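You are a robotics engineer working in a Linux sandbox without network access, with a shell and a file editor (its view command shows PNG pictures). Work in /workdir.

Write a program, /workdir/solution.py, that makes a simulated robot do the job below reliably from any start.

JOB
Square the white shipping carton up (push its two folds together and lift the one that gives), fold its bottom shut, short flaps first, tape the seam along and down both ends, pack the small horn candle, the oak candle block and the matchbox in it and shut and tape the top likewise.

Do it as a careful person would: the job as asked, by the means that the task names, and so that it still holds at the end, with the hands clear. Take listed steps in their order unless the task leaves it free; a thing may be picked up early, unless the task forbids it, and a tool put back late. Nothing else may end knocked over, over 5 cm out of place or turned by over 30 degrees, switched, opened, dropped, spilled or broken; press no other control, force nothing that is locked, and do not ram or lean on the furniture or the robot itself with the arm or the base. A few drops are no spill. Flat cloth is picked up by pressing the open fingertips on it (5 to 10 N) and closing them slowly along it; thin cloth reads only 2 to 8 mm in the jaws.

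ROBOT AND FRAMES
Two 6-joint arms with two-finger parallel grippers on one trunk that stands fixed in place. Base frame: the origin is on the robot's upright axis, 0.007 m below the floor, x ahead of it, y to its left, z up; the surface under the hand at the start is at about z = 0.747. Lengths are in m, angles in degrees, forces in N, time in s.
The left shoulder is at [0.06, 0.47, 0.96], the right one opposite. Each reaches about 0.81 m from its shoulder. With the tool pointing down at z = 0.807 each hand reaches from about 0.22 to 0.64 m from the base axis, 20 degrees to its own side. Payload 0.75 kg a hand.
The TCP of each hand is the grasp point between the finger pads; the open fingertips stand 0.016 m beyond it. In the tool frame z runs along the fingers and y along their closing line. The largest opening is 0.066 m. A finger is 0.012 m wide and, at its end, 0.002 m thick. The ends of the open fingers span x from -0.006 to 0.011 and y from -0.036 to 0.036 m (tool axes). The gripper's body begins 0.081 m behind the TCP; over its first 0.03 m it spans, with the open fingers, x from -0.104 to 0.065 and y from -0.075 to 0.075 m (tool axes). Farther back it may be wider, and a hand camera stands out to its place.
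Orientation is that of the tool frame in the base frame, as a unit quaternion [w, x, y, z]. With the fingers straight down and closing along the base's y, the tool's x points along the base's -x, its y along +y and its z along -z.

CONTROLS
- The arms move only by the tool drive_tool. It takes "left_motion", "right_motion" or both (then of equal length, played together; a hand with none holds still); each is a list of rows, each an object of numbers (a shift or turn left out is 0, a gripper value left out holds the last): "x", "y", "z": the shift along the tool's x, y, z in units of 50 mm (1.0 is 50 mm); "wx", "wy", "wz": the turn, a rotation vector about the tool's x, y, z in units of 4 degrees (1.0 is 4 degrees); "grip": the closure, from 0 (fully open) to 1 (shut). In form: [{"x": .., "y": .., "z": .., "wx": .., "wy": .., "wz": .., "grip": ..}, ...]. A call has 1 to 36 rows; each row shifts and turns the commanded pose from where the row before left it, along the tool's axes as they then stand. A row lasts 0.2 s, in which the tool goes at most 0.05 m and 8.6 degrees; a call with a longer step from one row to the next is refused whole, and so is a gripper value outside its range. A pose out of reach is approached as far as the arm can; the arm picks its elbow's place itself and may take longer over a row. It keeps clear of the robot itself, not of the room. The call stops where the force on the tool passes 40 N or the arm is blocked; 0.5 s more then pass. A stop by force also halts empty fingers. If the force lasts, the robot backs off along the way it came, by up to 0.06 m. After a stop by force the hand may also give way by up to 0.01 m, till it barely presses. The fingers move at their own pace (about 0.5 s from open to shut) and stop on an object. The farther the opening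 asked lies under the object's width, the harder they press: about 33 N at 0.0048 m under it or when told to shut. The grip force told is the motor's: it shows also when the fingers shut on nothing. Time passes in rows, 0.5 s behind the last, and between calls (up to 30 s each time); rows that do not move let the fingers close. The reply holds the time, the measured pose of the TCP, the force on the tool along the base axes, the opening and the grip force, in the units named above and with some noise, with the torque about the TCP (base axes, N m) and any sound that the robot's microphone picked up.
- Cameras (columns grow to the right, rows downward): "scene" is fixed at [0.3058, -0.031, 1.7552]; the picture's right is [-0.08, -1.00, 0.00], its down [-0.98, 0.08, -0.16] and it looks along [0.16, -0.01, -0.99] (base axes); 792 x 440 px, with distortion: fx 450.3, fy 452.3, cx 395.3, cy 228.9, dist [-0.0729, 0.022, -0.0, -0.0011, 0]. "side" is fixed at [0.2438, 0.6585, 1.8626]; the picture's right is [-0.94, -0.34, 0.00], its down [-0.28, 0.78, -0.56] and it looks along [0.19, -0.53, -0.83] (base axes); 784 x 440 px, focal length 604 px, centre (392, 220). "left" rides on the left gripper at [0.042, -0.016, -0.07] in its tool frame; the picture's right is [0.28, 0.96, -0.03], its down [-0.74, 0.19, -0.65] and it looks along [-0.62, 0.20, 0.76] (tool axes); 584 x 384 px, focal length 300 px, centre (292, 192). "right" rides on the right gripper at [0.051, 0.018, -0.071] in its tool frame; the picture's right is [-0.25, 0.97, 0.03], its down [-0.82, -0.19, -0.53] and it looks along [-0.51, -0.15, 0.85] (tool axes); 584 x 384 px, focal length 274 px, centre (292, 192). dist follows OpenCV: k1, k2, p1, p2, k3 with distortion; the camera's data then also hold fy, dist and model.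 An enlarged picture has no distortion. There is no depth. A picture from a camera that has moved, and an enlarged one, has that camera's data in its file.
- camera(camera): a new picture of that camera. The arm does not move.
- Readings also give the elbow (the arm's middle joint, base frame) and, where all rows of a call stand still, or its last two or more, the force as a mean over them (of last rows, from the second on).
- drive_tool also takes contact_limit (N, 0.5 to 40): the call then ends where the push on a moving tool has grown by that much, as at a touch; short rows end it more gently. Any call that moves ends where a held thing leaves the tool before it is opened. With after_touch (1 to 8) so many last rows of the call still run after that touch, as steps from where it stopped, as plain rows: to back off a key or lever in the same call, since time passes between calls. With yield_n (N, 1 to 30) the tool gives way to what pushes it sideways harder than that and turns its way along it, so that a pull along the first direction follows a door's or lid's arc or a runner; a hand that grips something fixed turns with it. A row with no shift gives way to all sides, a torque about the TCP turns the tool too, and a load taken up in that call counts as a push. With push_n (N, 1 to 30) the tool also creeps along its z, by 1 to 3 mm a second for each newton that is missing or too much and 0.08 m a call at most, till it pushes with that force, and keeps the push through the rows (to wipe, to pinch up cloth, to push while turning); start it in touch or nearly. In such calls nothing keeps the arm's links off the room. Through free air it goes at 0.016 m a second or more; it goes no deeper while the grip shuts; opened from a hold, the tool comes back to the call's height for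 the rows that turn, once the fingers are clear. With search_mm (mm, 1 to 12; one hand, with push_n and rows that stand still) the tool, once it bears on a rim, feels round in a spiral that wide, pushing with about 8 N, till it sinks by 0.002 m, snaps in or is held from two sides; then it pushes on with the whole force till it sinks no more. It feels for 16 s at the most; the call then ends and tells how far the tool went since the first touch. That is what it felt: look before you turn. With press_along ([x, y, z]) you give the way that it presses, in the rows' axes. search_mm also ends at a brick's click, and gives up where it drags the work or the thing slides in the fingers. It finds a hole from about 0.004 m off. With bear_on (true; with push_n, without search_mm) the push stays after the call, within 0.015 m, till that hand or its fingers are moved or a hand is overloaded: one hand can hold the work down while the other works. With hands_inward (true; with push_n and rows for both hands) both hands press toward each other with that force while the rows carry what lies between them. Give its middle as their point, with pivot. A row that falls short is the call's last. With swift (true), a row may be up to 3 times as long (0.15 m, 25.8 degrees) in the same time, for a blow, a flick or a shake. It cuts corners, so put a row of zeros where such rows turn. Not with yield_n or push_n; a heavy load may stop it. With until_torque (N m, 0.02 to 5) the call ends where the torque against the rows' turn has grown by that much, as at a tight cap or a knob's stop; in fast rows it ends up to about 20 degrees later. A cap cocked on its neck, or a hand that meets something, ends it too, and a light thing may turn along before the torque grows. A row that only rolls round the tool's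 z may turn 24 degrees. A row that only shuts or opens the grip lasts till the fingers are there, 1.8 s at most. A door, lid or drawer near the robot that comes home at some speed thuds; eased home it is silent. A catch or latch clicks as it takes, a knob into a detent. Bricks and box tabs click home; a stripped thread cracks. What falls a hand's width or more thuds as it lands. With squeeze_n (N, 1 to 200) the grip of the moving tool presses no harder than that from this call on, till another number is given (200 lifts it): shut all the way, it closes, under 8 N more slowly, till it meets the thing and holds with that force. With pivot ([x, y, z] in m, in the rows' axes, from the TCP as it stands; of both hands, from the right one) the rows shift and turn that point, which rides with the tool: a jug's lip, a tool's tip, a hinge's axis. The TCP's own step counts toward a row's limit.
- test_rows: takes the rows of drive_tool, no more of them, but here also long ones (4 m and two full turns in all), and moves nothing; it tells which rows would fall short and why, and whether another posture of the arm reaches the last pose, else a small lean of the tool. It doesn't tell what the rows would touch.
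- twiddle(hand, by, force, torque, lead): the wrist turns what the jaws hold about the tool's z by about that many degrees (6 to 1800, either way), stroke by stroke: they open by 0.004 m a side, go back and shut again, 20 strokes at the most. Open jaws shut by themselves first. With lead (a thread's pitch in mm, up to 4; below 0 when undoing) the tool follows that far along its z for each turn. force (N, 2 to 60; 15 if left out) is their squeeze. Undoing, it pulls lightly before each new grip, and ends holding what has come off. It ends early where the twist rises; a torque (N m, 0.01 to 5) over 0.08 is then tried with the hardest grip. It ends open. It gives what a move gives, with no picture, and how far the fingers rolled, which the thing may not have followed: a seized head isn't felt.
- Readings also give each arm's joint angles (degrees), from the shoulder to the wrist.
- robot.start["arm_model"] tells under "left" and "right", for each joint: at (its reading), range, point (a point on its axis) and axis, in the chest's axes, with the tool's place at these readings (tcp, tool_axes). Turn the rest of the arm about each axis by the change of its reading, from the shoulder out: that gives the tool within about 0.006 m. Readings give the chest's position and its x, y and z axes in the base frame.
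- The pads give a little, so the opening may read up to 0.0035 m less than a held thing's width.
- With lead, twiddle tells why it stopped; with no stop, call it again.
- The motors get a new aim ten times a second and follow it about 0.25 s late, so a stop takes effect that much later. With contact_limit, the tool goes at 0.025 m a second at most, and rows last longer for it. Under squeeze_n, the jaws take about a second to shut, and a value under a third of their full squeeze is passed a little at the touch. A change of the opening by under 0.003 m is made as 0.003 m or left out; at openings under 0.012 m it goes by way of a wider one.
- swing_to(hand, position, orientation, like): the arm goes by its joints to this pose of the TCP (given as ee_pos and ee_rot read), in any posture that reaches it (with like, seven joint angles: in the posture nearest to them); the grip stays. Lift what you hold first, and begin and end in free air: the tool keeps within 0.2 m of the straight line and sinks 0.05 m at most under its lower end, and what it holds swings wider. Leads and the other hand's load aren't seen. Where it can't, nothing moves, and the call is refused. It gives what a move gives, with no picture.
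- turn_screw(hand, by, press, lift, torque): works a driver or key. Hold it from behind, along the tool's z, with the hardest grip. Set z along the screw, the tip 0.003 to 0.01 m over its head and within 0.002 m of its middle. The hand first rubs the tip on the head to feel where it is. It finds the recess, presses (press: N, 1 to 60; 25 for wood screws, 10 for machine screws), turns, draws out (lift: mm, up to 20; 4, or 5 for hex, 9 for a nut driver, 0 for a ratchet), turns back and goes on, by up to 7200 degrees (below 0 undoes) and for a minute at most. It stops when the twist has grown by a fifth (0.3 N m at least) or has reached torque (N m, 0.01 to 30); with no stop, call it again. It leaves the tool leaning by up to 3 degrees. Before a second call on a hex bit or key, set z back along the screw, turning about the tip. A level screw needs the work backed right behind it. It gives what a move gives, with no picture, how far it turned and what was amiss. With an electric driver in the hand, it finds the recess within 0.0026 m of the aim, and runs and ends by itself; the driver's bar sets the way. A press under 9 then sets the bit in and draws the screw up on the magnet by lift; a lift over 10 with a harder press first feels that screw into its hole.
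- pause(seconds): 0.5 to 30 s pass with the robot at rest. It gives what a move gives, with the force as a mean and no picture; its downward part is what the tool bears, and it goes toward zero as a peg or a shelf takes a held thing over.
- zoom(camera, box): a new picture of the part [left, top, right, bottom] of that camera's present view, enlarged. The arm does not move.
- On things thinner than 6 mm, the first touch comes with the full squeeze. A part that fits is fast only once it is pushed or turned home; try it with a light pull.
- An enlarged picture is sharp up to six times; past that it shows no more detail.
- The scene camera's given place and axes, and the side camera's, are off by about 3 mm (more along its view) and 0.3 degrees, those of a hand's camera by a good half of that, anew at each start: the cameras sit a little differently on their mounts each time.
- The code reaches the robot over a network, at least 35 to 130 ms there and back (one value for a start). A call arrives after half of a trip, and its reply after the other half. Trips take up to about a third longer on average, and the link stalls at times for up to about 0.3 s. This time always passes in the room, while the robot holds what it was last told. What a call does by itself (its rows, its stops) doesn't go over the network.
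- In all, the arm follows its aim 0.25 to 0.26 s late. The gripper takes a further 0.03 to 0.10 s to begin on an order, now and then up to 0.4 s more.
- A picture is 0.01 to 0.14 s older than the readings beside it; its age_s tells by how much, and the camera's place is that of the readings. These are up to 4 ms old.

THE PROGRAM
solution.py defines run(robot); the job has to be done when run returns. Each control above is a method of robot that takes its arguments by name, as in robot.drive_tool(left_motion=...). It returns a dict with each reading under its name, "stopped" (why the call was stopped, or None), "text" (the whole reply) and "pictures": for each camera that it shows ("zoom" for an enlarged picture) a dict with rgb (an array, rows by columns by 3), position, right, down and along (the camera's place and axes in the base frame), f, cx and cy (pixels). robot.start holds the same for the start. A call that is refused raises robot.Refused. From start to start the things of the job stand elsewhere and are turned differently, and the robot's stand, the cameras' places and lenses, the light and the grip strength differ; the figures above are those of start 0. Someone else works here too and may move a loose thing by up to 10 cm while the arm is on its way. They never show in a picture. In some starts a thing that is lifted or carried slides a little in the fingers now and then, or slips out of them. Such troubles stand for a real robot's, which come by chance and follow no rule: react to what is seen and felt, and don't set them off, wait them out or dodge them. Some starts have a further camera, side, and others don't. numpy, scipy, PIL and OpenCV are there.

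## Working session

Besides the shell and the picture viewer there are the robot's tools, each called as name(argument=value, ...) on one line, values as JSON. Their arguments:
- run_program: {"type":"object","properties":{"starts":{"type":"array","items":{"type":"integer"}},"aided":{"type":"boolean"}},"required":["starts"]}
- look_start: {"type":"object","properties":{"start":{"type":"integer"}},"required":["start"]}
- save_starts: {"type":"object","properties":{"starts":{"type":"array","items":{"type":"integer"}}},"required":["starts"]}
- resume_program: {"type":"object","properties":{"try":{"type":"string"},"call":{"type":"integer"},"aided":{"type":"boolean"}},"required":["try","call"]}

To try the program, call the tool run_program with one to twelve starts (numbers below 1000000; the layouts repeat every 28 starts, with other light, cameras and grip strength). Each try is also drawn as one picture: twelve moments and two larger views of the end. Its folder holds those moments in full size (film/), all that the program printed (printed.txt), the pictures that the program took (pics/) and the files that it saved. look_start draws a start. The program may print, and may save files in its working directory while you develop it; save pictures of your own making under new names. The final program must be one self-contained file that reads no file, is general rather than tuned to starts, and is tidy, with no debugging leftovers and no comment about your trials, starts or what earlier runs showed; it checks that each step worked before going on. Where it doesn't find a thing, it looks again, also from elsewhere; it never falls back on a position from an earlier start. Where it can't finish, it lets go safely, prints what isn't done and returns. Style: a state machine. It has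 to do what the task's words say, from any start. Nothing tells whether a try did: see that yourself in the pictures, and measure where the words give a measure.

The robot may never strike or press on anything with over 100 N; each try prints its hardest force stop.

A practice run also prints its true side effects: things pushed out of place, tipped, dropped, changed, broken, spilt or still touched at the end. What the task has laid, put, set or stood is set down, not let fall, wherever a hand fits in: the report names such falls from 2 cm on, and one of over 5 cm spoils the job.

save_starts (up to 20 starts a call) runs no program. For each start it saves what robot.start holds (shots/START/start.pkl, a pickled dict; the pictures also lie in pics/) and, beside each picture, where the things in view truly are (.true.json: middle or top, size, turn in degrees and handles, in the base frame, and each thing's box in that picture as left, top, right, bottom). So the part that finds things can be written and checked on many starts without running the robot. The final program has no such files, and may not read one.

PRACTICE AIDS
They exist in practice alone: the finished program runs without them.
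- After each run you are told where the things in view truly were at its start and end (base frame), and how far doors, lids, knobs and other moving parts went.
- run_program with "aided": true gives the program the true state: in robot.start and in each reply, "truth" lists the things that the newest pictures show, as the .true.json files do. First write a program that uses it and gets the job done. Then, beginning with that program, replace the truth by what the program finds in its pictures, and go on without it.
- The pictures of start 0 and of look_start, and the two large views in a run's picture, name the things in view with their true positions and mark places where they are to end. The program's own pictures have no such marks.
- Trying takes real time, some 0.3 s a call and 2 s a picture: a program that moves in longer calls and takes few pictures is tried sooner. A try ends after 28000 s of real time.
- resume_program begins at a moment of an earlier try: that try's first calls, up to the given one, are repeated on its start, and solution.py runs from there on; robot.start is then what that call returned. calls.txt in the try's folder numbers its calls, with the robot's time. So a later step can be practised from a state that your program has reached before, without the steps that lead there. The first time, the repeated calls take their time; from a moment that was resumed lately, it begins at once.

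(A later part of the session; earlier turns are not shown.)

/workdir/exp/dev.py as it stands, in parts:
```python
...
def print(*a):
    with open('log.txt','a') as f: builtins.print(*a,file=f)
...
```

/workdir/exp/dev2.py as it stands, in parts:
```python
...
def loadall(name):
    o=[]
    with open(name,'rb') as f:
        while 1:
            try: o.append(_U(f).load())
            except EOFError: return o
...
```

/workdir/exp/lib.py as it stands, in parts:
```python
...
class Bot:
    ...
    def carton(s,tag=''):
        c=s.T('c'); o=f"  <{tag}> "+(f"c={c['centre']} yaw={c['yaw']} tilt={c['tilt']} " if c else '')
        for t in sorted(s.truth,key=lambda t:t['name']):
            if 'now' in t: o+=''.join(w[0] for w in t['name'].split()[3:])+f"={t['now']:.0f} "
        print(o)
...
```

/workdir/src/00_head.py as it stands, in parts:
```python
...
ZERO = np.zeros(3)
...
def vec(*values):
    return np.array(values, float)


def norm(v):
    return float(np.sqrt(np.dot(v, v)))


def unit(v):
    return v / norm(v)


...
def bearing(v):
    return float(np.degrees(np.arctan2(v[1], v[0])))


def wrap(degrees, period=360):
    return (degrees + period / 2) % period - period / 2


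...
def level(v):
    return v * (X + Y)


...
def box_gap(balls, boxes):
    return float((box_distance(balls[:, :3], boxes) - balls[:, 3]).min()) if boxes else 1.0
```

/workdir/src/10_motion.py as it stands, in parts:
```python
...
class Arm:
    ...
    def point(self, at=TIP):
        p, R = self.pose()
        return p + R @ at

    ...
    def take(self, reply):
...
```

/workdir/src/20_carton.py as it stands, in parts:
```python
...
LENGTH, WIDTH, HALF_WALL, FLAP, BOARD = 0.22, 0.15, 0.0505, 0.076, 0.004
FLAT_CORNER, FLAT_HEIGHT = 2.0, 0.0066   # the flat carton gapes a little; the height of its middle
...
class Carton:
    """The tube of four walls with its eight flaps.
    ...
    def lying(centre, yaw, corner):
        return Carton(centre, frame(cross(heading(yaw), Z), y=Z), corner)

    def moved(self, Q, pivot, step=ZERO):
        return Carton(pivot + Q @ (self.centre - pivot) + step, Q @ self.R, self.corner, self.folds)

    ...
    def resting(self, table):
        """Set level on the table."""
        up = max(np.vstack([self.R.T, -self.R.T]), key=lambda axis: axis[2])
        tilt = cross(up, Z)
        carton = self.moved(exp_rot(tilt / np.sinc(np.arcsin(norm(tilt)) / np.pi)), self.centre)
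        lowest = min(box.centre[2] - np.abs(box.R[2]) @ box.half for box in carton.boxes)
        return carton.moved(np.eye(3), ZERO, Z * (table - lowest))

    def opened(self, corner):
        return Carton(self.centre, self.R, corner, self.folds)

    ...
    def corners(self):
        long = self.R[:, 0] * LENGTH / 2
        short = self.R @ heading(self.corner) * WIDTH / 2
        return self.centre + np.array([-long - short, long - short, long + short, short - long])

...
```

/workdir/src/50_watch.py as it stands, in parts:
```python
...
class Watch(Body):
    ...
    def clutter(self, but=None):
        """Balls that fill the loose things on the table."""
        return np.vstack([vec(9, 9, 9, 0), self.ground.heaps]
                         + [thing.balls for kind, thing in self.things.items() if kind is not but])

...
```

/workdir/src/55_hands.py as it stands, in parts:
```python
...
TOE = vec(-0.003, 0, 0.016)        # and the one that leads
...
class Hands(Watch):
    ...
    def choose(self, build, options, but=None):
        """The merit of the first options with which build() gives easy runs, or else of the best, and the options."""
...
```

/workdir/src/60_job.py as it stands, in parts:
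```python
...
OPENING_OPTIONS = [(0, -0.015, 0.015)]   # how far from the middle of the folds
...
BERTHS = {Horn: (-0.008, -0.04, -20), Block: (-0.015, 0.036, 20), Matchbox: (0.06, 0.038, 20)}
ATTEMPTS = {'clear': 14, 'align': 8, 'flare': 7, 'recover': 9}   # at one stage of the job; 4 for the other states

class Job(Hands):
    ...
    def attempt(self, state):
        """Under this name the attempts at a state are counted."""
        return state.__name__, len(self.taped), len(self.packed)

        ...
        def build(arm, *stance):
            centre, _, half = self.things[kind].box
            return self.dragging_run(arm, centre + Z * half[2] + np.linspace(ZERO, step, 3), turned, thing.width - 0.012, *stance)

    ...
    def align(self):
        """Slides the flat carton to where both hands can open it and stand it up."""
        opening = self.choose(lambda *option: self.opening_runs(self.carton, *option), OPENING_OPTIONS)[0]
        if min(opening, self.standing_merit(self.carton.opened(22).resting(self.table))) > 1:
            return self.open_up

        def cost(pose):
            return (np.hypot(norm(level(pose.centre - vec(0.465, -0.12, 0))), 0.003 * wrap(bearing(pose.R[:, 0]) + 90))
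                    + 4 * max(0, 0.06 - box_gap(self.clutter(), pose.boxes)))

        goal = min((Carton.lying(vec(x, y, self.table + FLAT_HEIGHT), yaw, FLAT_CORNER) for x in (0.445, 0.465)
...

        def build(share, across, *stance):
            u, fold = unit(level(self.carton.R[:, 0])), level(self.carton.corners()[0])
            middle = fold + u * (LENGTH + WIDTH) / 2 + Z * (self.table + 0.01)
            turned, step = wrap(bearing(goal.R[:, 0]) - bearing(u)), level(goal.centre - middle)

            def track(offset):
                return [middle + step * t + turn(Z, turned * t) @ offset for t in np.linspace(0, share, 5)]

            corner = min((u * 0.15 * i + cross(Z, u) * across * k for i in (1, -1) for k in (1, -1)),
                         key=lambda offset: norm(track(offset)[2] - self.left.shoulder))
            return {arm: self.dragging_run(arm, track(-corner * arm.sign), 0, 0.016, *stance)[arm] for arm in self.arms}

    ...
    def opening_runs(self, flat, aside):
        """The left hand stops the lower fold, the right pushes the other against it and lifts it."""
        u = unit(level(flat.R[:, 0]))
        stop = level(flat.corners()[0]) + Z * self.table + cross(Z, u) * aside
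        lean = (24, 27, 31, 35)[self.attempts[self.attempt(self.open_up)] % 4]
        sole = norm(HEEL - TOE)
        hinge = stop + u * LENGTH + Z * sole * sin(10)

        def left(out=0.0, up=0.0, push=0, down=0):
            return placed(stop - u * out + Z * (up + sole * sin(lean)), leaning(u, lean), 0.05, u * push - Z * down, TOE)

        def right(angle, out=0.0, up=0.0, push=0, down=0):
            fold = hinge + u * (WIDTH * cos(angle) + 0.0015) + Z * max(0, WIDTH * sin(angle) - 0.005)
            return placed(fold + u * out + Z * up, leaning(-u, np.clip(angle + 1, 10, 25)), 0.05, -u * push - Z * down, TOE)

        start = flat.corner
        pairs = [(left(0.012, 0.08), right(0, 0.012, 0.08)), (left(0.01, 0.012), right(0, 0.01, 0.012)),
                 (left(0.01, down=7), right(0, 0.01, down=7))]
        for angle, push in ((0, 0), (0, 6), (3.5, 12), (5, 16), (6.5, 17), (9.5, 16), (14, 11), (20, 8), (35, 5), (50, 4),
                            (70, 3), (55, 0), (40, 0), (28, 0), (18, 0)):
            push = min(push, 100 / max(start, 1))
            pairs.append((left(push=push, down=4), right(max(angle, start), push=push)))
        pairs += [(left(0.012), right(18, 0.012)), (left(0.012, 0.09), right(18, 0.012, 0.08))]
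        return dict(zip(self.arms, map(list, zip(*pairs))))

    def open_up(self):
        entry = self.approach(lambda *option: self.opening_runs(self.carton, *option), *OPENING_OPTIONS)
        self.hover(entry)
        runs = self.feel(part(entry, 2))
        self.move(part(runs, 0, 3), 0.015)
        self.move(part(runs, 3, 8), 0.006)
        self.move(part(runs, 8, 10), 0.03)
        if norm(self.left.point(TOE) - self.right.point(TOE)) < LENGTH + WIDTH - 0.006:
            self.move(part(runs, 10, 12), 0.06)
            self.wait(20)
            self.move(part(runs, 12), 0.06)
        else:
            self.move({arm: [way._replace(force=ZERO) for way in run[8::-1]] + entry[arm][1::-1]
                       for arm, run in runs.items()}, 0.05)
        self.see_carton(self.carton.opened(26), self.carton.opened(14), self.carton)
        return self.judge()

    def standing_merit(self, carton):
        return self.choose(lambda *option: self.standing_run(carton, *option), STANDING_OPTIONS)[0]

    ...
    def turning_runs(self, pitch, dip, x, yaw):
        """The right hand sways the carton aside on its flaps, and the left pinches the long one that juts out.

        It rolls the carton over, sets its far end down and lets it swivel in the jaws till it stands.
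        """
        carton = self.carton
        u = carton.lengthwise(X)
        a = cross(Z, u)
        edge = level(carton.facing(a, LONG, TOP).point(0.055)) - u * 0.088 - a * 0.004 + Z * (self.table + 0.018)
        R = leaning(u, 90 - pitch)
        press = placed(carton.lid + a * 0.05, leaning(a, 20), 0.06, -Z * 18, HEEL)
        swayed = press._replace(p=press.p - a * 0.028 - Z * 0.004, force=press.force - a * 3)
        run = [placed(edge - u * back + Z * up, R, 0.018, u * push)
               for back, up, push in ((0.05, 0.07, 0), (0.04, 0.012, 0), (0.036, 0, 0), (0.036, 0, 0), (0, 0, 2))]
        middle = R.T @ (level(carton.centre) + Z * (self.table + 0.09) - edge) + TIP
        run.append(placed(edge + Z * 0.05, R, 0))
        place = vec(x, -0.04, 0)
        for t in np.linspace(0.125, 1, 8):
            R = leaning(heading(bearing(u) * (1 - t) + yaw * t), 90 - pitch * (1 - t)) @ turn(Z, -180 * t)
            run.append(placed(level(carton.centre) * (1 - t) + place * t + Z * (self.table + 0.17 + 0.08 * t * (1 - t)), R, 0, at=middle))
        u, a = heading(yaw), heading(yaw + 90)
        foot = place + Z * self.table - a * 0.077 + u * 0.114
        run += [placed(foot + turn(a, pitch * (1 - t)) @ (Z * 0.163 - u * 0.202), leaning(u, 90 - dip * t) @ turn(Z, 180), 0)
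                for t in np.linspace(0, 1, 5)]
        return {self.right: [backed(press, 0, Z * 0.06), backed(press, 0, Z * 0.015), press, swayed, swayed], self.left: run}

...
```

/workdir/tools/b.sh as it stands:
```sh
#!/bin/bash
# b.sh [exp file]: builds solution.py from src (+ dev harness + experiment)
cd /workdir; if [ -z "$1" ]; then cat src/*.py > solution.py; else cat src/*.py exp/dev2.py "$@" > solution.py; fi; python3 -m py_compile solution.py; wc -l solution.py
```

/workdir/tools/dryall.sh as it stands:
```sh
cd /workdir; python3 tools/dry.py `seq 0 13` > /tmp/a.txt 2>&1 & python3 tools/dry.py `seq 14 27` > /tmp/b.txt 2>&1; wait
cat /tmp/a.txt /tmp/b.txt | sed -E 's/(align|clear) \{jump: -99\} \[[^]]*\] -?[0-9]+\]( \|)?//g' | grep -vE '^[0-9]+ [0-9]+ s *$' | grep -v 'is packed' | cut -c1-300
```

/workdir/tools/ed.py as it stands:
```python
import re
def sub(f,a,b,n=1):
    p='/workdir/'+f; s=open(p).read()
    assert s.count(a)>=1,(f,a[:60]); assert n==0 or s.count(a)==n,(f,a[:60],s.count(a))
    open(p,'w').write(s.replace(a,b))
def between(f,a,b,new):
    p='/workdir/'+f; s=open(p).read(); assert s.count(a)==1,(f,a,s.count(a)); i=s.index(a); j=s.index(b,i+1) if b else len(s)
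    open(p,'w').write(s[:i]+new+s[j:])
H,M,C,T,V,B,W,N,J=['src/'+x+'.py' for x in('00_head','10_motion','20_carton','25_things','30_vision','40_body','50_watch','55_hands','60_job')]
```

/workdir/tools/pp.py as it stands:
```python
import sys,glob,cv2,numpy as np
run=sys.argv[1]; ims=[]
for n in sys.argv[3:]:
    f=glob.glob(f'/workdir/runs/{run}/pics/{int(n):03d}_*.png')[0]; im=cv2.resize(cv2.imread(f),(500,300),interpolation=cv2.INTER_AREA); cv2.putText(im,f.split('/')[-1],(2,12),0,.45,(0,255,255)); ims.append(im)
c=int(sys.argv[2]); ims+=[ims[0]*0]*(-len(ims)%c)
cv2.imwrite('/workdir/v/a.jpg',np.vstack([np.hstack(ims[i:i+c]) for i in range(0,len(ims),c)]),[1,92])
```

resume_program(try="059_start185", call=159, aided=true)

```text
start 185: the program ran to its end; ended at 296 s after 40 calls; force stops 0; side effects: order box is still touched; order box left is still touched; order box right is still touched; picture: runs/061_start185/film.png
truly, at the start (base frame, m): white shipping carton middle [0.393, -0.178, 0.741], turned 7.0 degrees; small horn candle middle [0.458, 0.003, 0.753], turned 132.0 degrees; white shipping carton inside top [0.398, -0.223, 0.818], turned 7.0 degrees; oak candle block middle [0.392, 0.144, 0.757], turned -20.0 degrees; matchbox middle [0.588, 0.098, 0.751], turned 36.0 degrees; red tape gun middle [0.465, -0.411, 0.768], turned -7.0 degrees; white shipping carton left top flap middle [0.348, -0.098, 0.748], turned to 0.0 degrees (shut 90.0, open 0.0); white shipping carton front top flap middle [0.382, -0.09, 0.741], turned to -0.0 degrees (shut 90.0, open 0.0); white shipping carton back bottom flap middle [0.553, -0.248, 0.75], turned to 0.0 degrees (shut 90.0, open 0.0); white shipping carton front bottom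 flap middle [0.404, -0.266, 0.741], turned to -0.0 degrees (shut 90.0, open 0.0); white shipping carton left bottom flap middle [0.368, -0.267, 0.748], turned to 0.0 degrees (shut 90.0, open 0.0); white shipping carton back top flap middle [0.531, -0.072, 0.75], turned to 0.0 degrees (shut 90.0, open 0.0); white shipping carton back wall middle [0.542, -0.16, 0.75], turned to 178.0 degrees (shut 90.0, open 0.0); white shipping carton left wall middle [0.358, -0.183, 0.748], turned to 2.0 degrees (shut 90.0, open 0.0); folded blue t-shirt middle [0.452, 0.291, 0.771], turned -92.0 degrees; white shipping carton right top flap middle [0.566, -0.071, 0.744], turned to -0.0 degrees (shut 90.0, open 0.0)
truly, at the end (base frame, m): white shipping carton middle [0.467, -0.032, 0.748], turned -87.0 degrees; small horn candle middle [0.461, 0.586, 0.753], turned 77.0 degrees; white shipping carton inside top [0.422, -0.03, 0.825], turned -87.0 degrees; oak candle block middle [0.496, 0.682, 0.757], turned -90.0 degrees; matchbox middle [0.626, 0.515, 0.751], turned 8.0 degrees; white shipping carton left wall middle [0.465, 0.013, 0.782], turned to 25.2 degrees (shut 90.0, open 0.0); white shipping carton right wall middle [0.475, -0.209, 0.788], turned to 25.2 degrees (shut 90.0, open 0.0); white shipping carton left top flap middle [0.55, 0.017, 0.781], turned to 0.3 degrees (shut 90.0, open 0.0); white shipping carton left bottom flap middle [0.38, 0.009, 0.782], turned to 0.0 degrees (shut 90.0, open 0.0); white shipping carton back wall middle [0.473, -0.164, 0.822], turned to 154.8 degrees (shut 90.0, open 0.0); white shipping carton right bottom flap middle [0.391, -0.212, 0.788], turned to -0.0 degrees (shut 90.0, open 0.0); white shipping carton right top flap middle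 [0.56, -0.204, 0.788], turned to -0.0 degrees (shut 90.0, open 0.0); red tape gun middle [0.465, -0.412, 0.768], turned -8.0 degrees; white shipping carton front top flap middle [0.556, -0.027, 0.748], turned to 0.0 degrees (shut 90.0, open 0.0); white shipping carton back bottom flap middle [0.385, -0.168, 0.822], turned to 0.4 degrees (shut 90.0, open 0.0); white shipping carton back top flap middle [0.562, -0.16, 0.822], turned to 0.0 degrees (shut 90.0, open 0.0)
truly, parts that move: white shipping carton left top flap turns from 90 (shut) to 0 (open) degrees: 0 at the start, 0 to 0.5 on the way, 0.3 at the end; white shipping carton front top flap turns from 90 (shut) to 0 (open) degrees: -0 at the start, -0 to -0 on the way, 0 at the end; white shipping carton back bottom flap turns from 90 (shut) to 0 (open) degrees: 0 at the start, 0 to 0.5 on the way, 0.4 at the end; white shipping carton front bottom flap turns from 90 (shut) to 0 (open) degrees: -0 at the start, -0 to -0 on the way, 0 at the end; white shipping carton left bottom flap turns from 90 (shut) to 0 (open) degrees: 0 at the start, 0 to 0 on the way, 0 at the end; white shipping carton back top flap turns from 90 (shut) to 0 (open) degrees: 0 at the start, 0 to 0 on the way, 0 at the end; white shipping carton back wall turns from 90 (shut) to 0 (open) degrees: 178 at the start, 154.8 to 178 on the way, 154.8 at the end; white shipping carton left wall turns from 90 (shut) to 0 (open) degrees: 2 at the start, 2 to 25.2 on the way, 25.2 at the end
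```

```bash
cd /workdir && cat runs/061_start185/log.txt | tr -s ' '; cat > /tmp/a.py <<'EOF'
exec(open('/workdir/tools/env.py').read())
# toe distance at the check, in all dev runs
for d in sorted(glob.glob('/workdir/runs/0[56][0-9]_start*')):
    fs=sorted(glob.glob(d+'/state_*_open_up_*'),key=lambda f:int(f.split('state_')[1].split('_')[0]))
    if not fs: continue
    L=loadall(d+'/rec.pkl')
    for f in fs:
        j=loadall(f)[0][0]; n=int(f.split('state_')[1].split('_')[0]); o=[]
        if j.carton.corner>10: continue
        u=unit(level(j.carton.R[:,0]))
        for nm,kw,r in L[n+1:n+22]:
            if nm!='drive_tool': continue
            for a in j.arms: a.take(r)
            l,rr=j.left.point(TOE),j.right.point(TOE)
            if l[2]-j.table<.014: o.append('%d(%d,%d)'%(norm(l-rr)*1e3,(l[2]-j.table)*1e3,(rr[2]-j.table)*1e3))
        print(d[-12:],*o[:6])
EOF
python3 /tmp/a.py
```

```text
10 t268 see [ 469 -107 746] y-88 th2 [0 0 0 0 0 0 0 0] 0.84/209 d[ 0 0 -1] r[0 0 0] c-0 f[ 1 0 -1 -1]
felt [np.int64(1), np.int64(1)]
0 [-10.4 -0.8 7.2] aim[-10. 6.4] F[-1. 1. 11.] [381.6 -1.7 3.7] aim[381.5 2.4] F[ 2. -4. 14.] (2.0, [4.1, 4.2, 9.4])
1 [-6.7 4. 7.5] aim[-0. 7.2] F[-11. -10. 9.] [378.8 1.5 4. ] aim[371.4 4.1] F[ 5. -8. 6.] (2.0, [4.2, 4.2, 9.4])
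2 [-1.8 2.3 7.4] aim[-0. 7.2] F[-11. -5. 6.] [367.1 -0.6 3.8] aim[371.4 4.1] F[ 7. -9. 5.] (2.0, [6.1, 4.2, 8.1])
3 [-1.3 1.5 7.3] aim[-0. 7.2] F[-20. -9. 6.] [367.6 0.1 6.7] aim[371.2 7.8] F[ 9. 5. -6.] (2.0, [5.8, 6.0, 11.4])
4 [-1.2 1.8 7.2] aim[-0. 7.2] F[-19. -3. 7.] [367.3 -0. 9.9] aim[370.9 11.8] F[15. 1. -4.] (4.1, [6.0, 4.3, 13.9])
5 [-1.2 1.9 7.2] aim[-0. 7.2] F[-17. -0. 6.] [367. 0.4 14.9] aim[370.5 15.7] F[15. 4. -6.] (6.0, [5.7, 4.5, 19.3])
6 [-1.2 1.9 7.3] aim[-0. 7.2] F[-22. -6. 7.] [366. 0.8 22.8] aim[369.4 23.4] F[14. 4. -5.] (9.0, [5.9, 4.4, 26.8])
7 [-0.9 1.6 7.3] aim[-0. 7.2] F[-14. -2. 5.] [364. -1.7 34.1] aim[367. 35.] F[ 7. 12. -5.] (12.3, [6.1, 6.1, 38.0])
8 [-0.9 1.6 7.3] aim[-0. 7.2] F[-13. -5. 6.] [362.9 -0.9 48. ] aim[362.5 50. ] F[ 7. 9. -5.] (12.3, [6.0, 14.9, 52.7])
9 [-1. 1.6 7.4] aim[-0. 7.2] F[-9. -5. 7.] [352.9 1.8 81.4] aim[344.4 84.7] F[ 9. -1. -5.] (24.3, [6.1, 17.3, 86.0])
051_start114 386(9,9) 387(9,7) 390(9,6) 383(9,4) 382(9,4)
051_start114 391(10,8) 390(10,8) 390(9,8) 382(10,4) 381(10,4)
051_start114 390(11,8) 390(11,7) 390(10,7) 385(11,4) 383(10,4)
051_start115 388(9,8) 388(8,7) 389(7,7) 369(5,2) 364(5,34) 360(5,84)
051_start117 389(8,8) 368(4,2) 364(4,33) 350(4,84) 297(4,138)
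051_start121 390(8,10) 388(7,7) 367(6,2) 363(6,33) 350(6,82) 299(6,138)
053_start114 389(9,3) 369(9,4) 365(9,35) 359(8,85) 301(8,141)
053_start115 392(6,3) 369(6,4) 364(6,35) 363(6,83) 303(6,140)
053_start117 392(4,3) 369(4,5) 365(4,34) 358(4,83) 302(4,140)
053_start120 393(5,3) 368(5,3) 365(5,34) 358(5,82) 303(5,137)
053_start129 392(6,3) 367(6,3) 364(6,33) 355(6,83) 303(6,143)
058_start140 394(6,1) 369(6,1) 365(6,31) 353(6,79) 300(6,136)
058_start141 393(5,2) 368(5,3) 365(5,32) 361(5,82) 303(5,141)
058_start146 393(7,1) 367(7,2) 364(7,33) 356(7,82) 303(7,138)
058_start147 394(7,2) 368(7,2) 365(7,34) 362(7,82) 303(7,141)
058_start148 391(5,2) 369(5,2) 365(5,33) 361(5,82) 304(5,137)
058_start149 393(6,1) 368(6,2) 365(6,33) 354(6,82) 303(6,138)
060_start173 392(5,2) 381(5,2) 363(5,32) 357(5,81) 300(5,137)
060_start185 391(7,3) 368(7,5) 365(7,35) 352(7,85) 301(7,143)
```

```bash
cd /workdir && cat > /tmp/a.py <<'EOF'
exec(open('/workdir/tools/env.py').read())
j=loadall(glob.glob('/workdir/runs/060_start173/state_166_align*')[0])[0][0]
for x in (.445,.465,.48):
  for yaw in (-100,-90,-80):
    o=[]
    for y in np.arange(-.195,-.08,.015):
        f=Carton.lying(vec(x,y,j.table+FLAT_HEIGHT),yaw,2)
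        o.append('%3d/%3d/%3d/%2d'%(j.choose(lambda *o:j.opening_runs(f,*o),OPENING_OPTIONS)[0],j.standing_merit(f.opened(22).resting(j.table)),j.standing_merit(f.opened(29).resting(j.table).moved(np.eye(3),ZERO,Y*.009)),box_gap(j.clutter(),f.boxes)*1e3))
    print(x,yaw,*o)
print(j.table,j.right.shift,np.degrees(j.right.offsets))
EOF
python3 /tmp/a.py
```

```text
0.445 -100   1/  2/  2/86   4/  2/  2/71   5/  2/  2/56   3/  2/  2/42  -4/  2/  2/28 -16/  2/  2/14 -22/  1/  3/ 3 -22/  1/  3/-3
0.445 -90   5/ -3/ -1/87   5/ -3/ -1/74   5/ -3/ -1/62   4/ -3/ -1/51  -5/ -3/ -1/42 -17/ -3/ -1/28 -23/ -3/ -1/14 -23/ -3/ -1/ 2
0.445 -80   5/ -4/ -2/92   5/ -4/ -2/78   5/ -5/ -2/63   4/ -5/ -2/49  -5/ -5/ -2/34 -17/ -5/ -2/21 -23/ -5/ -2/ 8 -24/ -5/ -2/-1
0.465 -100 -90/  5/  4/85   0/  5/  4/71   2/  5/  4/56   1/  5/  4/41  -5/  5/  4/27 -17/  5/  4/14 -23/  5/  4/ 2 -23/  4/  5/-3
0.465 -90   4/  5/  4/79   5/  5/  4/65   5/  5/  4/52   4/  5/  4/39  -4/  5/  4/28 -15/  5/  4/19 -20/  5/  4/10 -20/  5/  4/ 2
0.465 -80   5/  5/  5/78   5/  5/  5/68   5/  5/  5/58   4/  5/  5/47  -4/  5/  4/37 -16/  5/  4/23 -23/  5/  4/10 -23/  5/  4/ 0
0.48 -100 -90/  5/  4/85 -90/  5/  4/71   0/  5/  4/56   1/  5/  4/41  -7/  5/  4/27  -8/  5/  4/14 -17/  5/  4/ 2 -23/  4/  5/-3
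0.48 -90   4/  5/  4/76   4/  5/  4/61   5/  5/  4/47   4/  5/  4/33  -4/  5/  4/20 -15/  5/  4/10 -20/  5/  4/ 4 -20/  5/  4/-2
0.48 -80   5/  5/  5/70   5/  4/  5/58   5/  4/  5/47   4/  5/  4/38  -4/  5/  4/27 -16/  5/  4/20 -23/  5/  4/10 -23/  5/  4/ 0
0.738542170556686 [0.0038 0.0028 0.0005] [-0.9892  0.6393 -0.2558  2.281   1.8323  2.1468]
```

```bash
cd /workdir && cat > /tmp/e.py <<'EOF'
exec(open('/workdir/tools/ed.py').read())
between(J,"        opening = self.choose(lambda *option: self.opening_runs(self.carton","        def build(share, across",'''        def handy(flat):
            opening = self.choose(lambda *option: self.opening_runs(flat, *option), OPENING_OPTIONS)[0]
            return opening > 1 and self.standing_merit(flat.opened(22).resting(self.table)) > 1

        def cost(flat):
            return (np.hypot(norm(level(flat.centre - vec(0.47, -0.12, 0))), 0.003 * wrap(bearing(flat.R[:, 0]) + 90))
                    + 4 * max(0, 0.06 - box_gap(self.clutter(), flat.boxes)))

        flats = sorted((Carton.lying(vec(x, y, self.table + FLAT_HEIGHT), yaw, FLAT_CORNER) for x in (0.445, 0.465)
                        for y in np.arange(-0.18, 0, 0.015) for yaw in (-100, -90, -80)), key=cost)
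        goal = next(filter(handy, flats), flats[0])
        there = np.abs(level(goal.corners() - self.carton.corners())[:2]).max() < 0.012
        if handy(self.carton) or there and self.attempts[self.attempt(self.align)] > 1:
            return self.open_up if self.carton.corner < 15 else self.stand_up

''')
sub(J,"""(14, 11), (20, 8), (35, 5), (50, 4),""","""(14, 13), (20, 11), (35, 9), (50, 5),""")
sub(J,"LENGTH + WIDTH - 0.006","LENGTH + WIDTH - 0.004")
sub(J,"'flare': 7,","'open_up': 8, 'flare': 7,")
EOF
python3 /tmp/e.py; echo "probe" > exp/aid.txt; tools/b.sh exp/j1.py && python3 tools/smoke.py 3 && bash tools/dryall.sh; grep -B1 -A3 "TROUBLE" runs/058_start146/log.txt | cut -c1-150; cat tools/turnlog.py
```

```text
2474 solution.py
The carton is packed, shut and taped.
52 lines
663 t956  gun seen [0 0 0] roller [0 0 0] None
720 t1095  see [405 -85 798] y-40 th88 [90 90 90 90 90 90 90 90] 0.90/300 
723 t1098  TAPED
723 t1098 finish
725 t1105 END

389 t648 turn_over
403 t671 TROUBLE the flap is not in the jaws ['pinch']
403 t671 recover
418 t689  see [ 401 -110  873] y-43 th87 [90 90 90 90  3  0 -1  0] 0.59/164 d[0 0 0] r[0 0 0] c-0 f[0 0 0 0]
418 t689 turn_over
exec(open('/workdir/tools/env.py').read())
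r0='runs/'+sys.argv[1]; L=loadall(r0+'/rec.pkl'); f=min(glob.glob(r0+'/state_*turn_over*'),key=lambda f:int(f.split('state_')[1].split('_')[0])); j=loadall(f)[0][0]; n0=int(f.split('state_')[1].split('_')[0])
S=[s for s in loadall(r0+'/sights.pkl') if s[1]=='glance' and s[0]=='turn_over']; c=S[0][4]; u=c.lengthwise(X); Q=frame(Z,x=u); O=level(c.centre)+Z*j.table
for i,(n,k,r) in list(enumerate(L))[n0+9:n0+int(sys.argv[2])]:
    if 'left_ee_pos' in r and n=='drive_tool':
        for a in j.arms: a.take(r)
        print(i,*[f"{((a.point()-O)@Q*1e3).round().astype(int).tolist()} F{(a.force@Q).round().astype(int).tolist()} w{a.width*1e3:.1f}" for a in j.arms])
```

```bash
cd /workdir && for s in 146 147 140; do python3 tools/turnlog.py 058_start$s 15; done; python3 tools/turnlog.py 058_start146 45 | tail -5; ls runs/058_start146/pics | grep png | awk -F_ '$1>415 && $1<450' | tr '\n' ' '
```

```text
399 [-125, 70, 32] F[-5, 1, 6] w18.2 [-1, 55, 195] F[0, -7, 1] w59.7
400 [-124, 74, 31] F[-3, 0, 6] w18.2 [0, 56, 195] F[-1, -8, -5] w59.7
401 [-124, 74, 31] F[-2, 0, 5] w18.2 [0, 56, 197] F[-1, 0, -5] w59.7
402 [-93, 68, 7] F[-19, 2, 7] w18.2 [12, 29, 180] F[2, 4, 15] w59.4
403 [-83, 77, 13] F[-4, 2, 3] w0.0 [12, 29, 180] F[2, 3, 16] w59.4
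371 [-126, 72, 30] F[-5, 1, 5] w18.2 [0, 56, 197] F[1, 1, 4] w59.9
372 [-125, 72, 30] F[-6, 1, 4] w18.2 [0, 57, 197] F[0, 1, 5] w59.9
373 [-90, 69, 15] F[-22, 3, 9] w17.8 [7, 29, 180] F[2, 6, 20] w59.8
374 [-88, 65, 15] F[-11, -1, 4] w4.0 [8, 30, 181] F[3, 8, 17] w59.8
375 [-85, 73, 15] F[-8, 2, 4] w2.5 [1, 9, 264] F[0, 0, -6] w59.9
376 [-126, 72, 29] F[-5, 2, 6] w17.8 [0, 57, 198] F[1, 2, 5] w59.8
377 [-126, 72, 29] F[-6, 3, 5] w17.8 [0, 57, 196] F[0, -4, 1] w59.8
378 [-126, 72, 29] F[-6, 2, 5] w17.8 [0, 57, 196] F[1, 17, 1] w59.8
379 [-91, 70, 15] F[-15, 3, 8] w17.8 [4, 28, 178] F[1, 5, 19] w59.5
380 [-90, 65, 15] F[-11, 1, 4] w4.5 [5, 29, 179] F[1, 6, 17] w59.5
429 [-112, 55, 27] F[-2, 0, -7] w18.2 [11, 36, 196] F[0, 4, 3] w59.7
430 [-111, 54, 30] F[2, -2, -8] w18.2 [10, 34, 195] F[-1, 3, 1] w59.7
431 [-74, 49, 19] F[-16, 4, 9] w17.8 [15, 7, 179] F[1, 5, 18] w59.7
432 [-74, 45, 20] F[-11, 2, 6] w5.0 [16, 8, 179] F[2, 8, 17] w59.7
433 [-72, 50, 20] F[-6, 2, 5] w3.3 [11, -14, 265] F[1, -1, -5] w59.7
425_left.png 426_right.png 427_zoom.png 428_zoom.png 431_right.png 437_right.png 438_left.png 439_zoom.png 440_zoom.png 
```

```bash
cd /workdir && cat > /tmp/e.py <<'EOF'
exec(open('/workdir/tools/ed.py').read())
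sub(J,"- u * 0.088 - a * 0.004 +","- u * 0.088 - a * 0.009 +")
sub(J,"Z * up, R, 0.018, u * push)","Z * up, R, 0.02, u * push)")
EOF
python3 /tmp/e.py; tools/b.sh exp/j1.py && python3 tools/smoke.py 3 | tail -3
```

```text
2474 solution.py
723 t1098 finish
725 t1105 END
```

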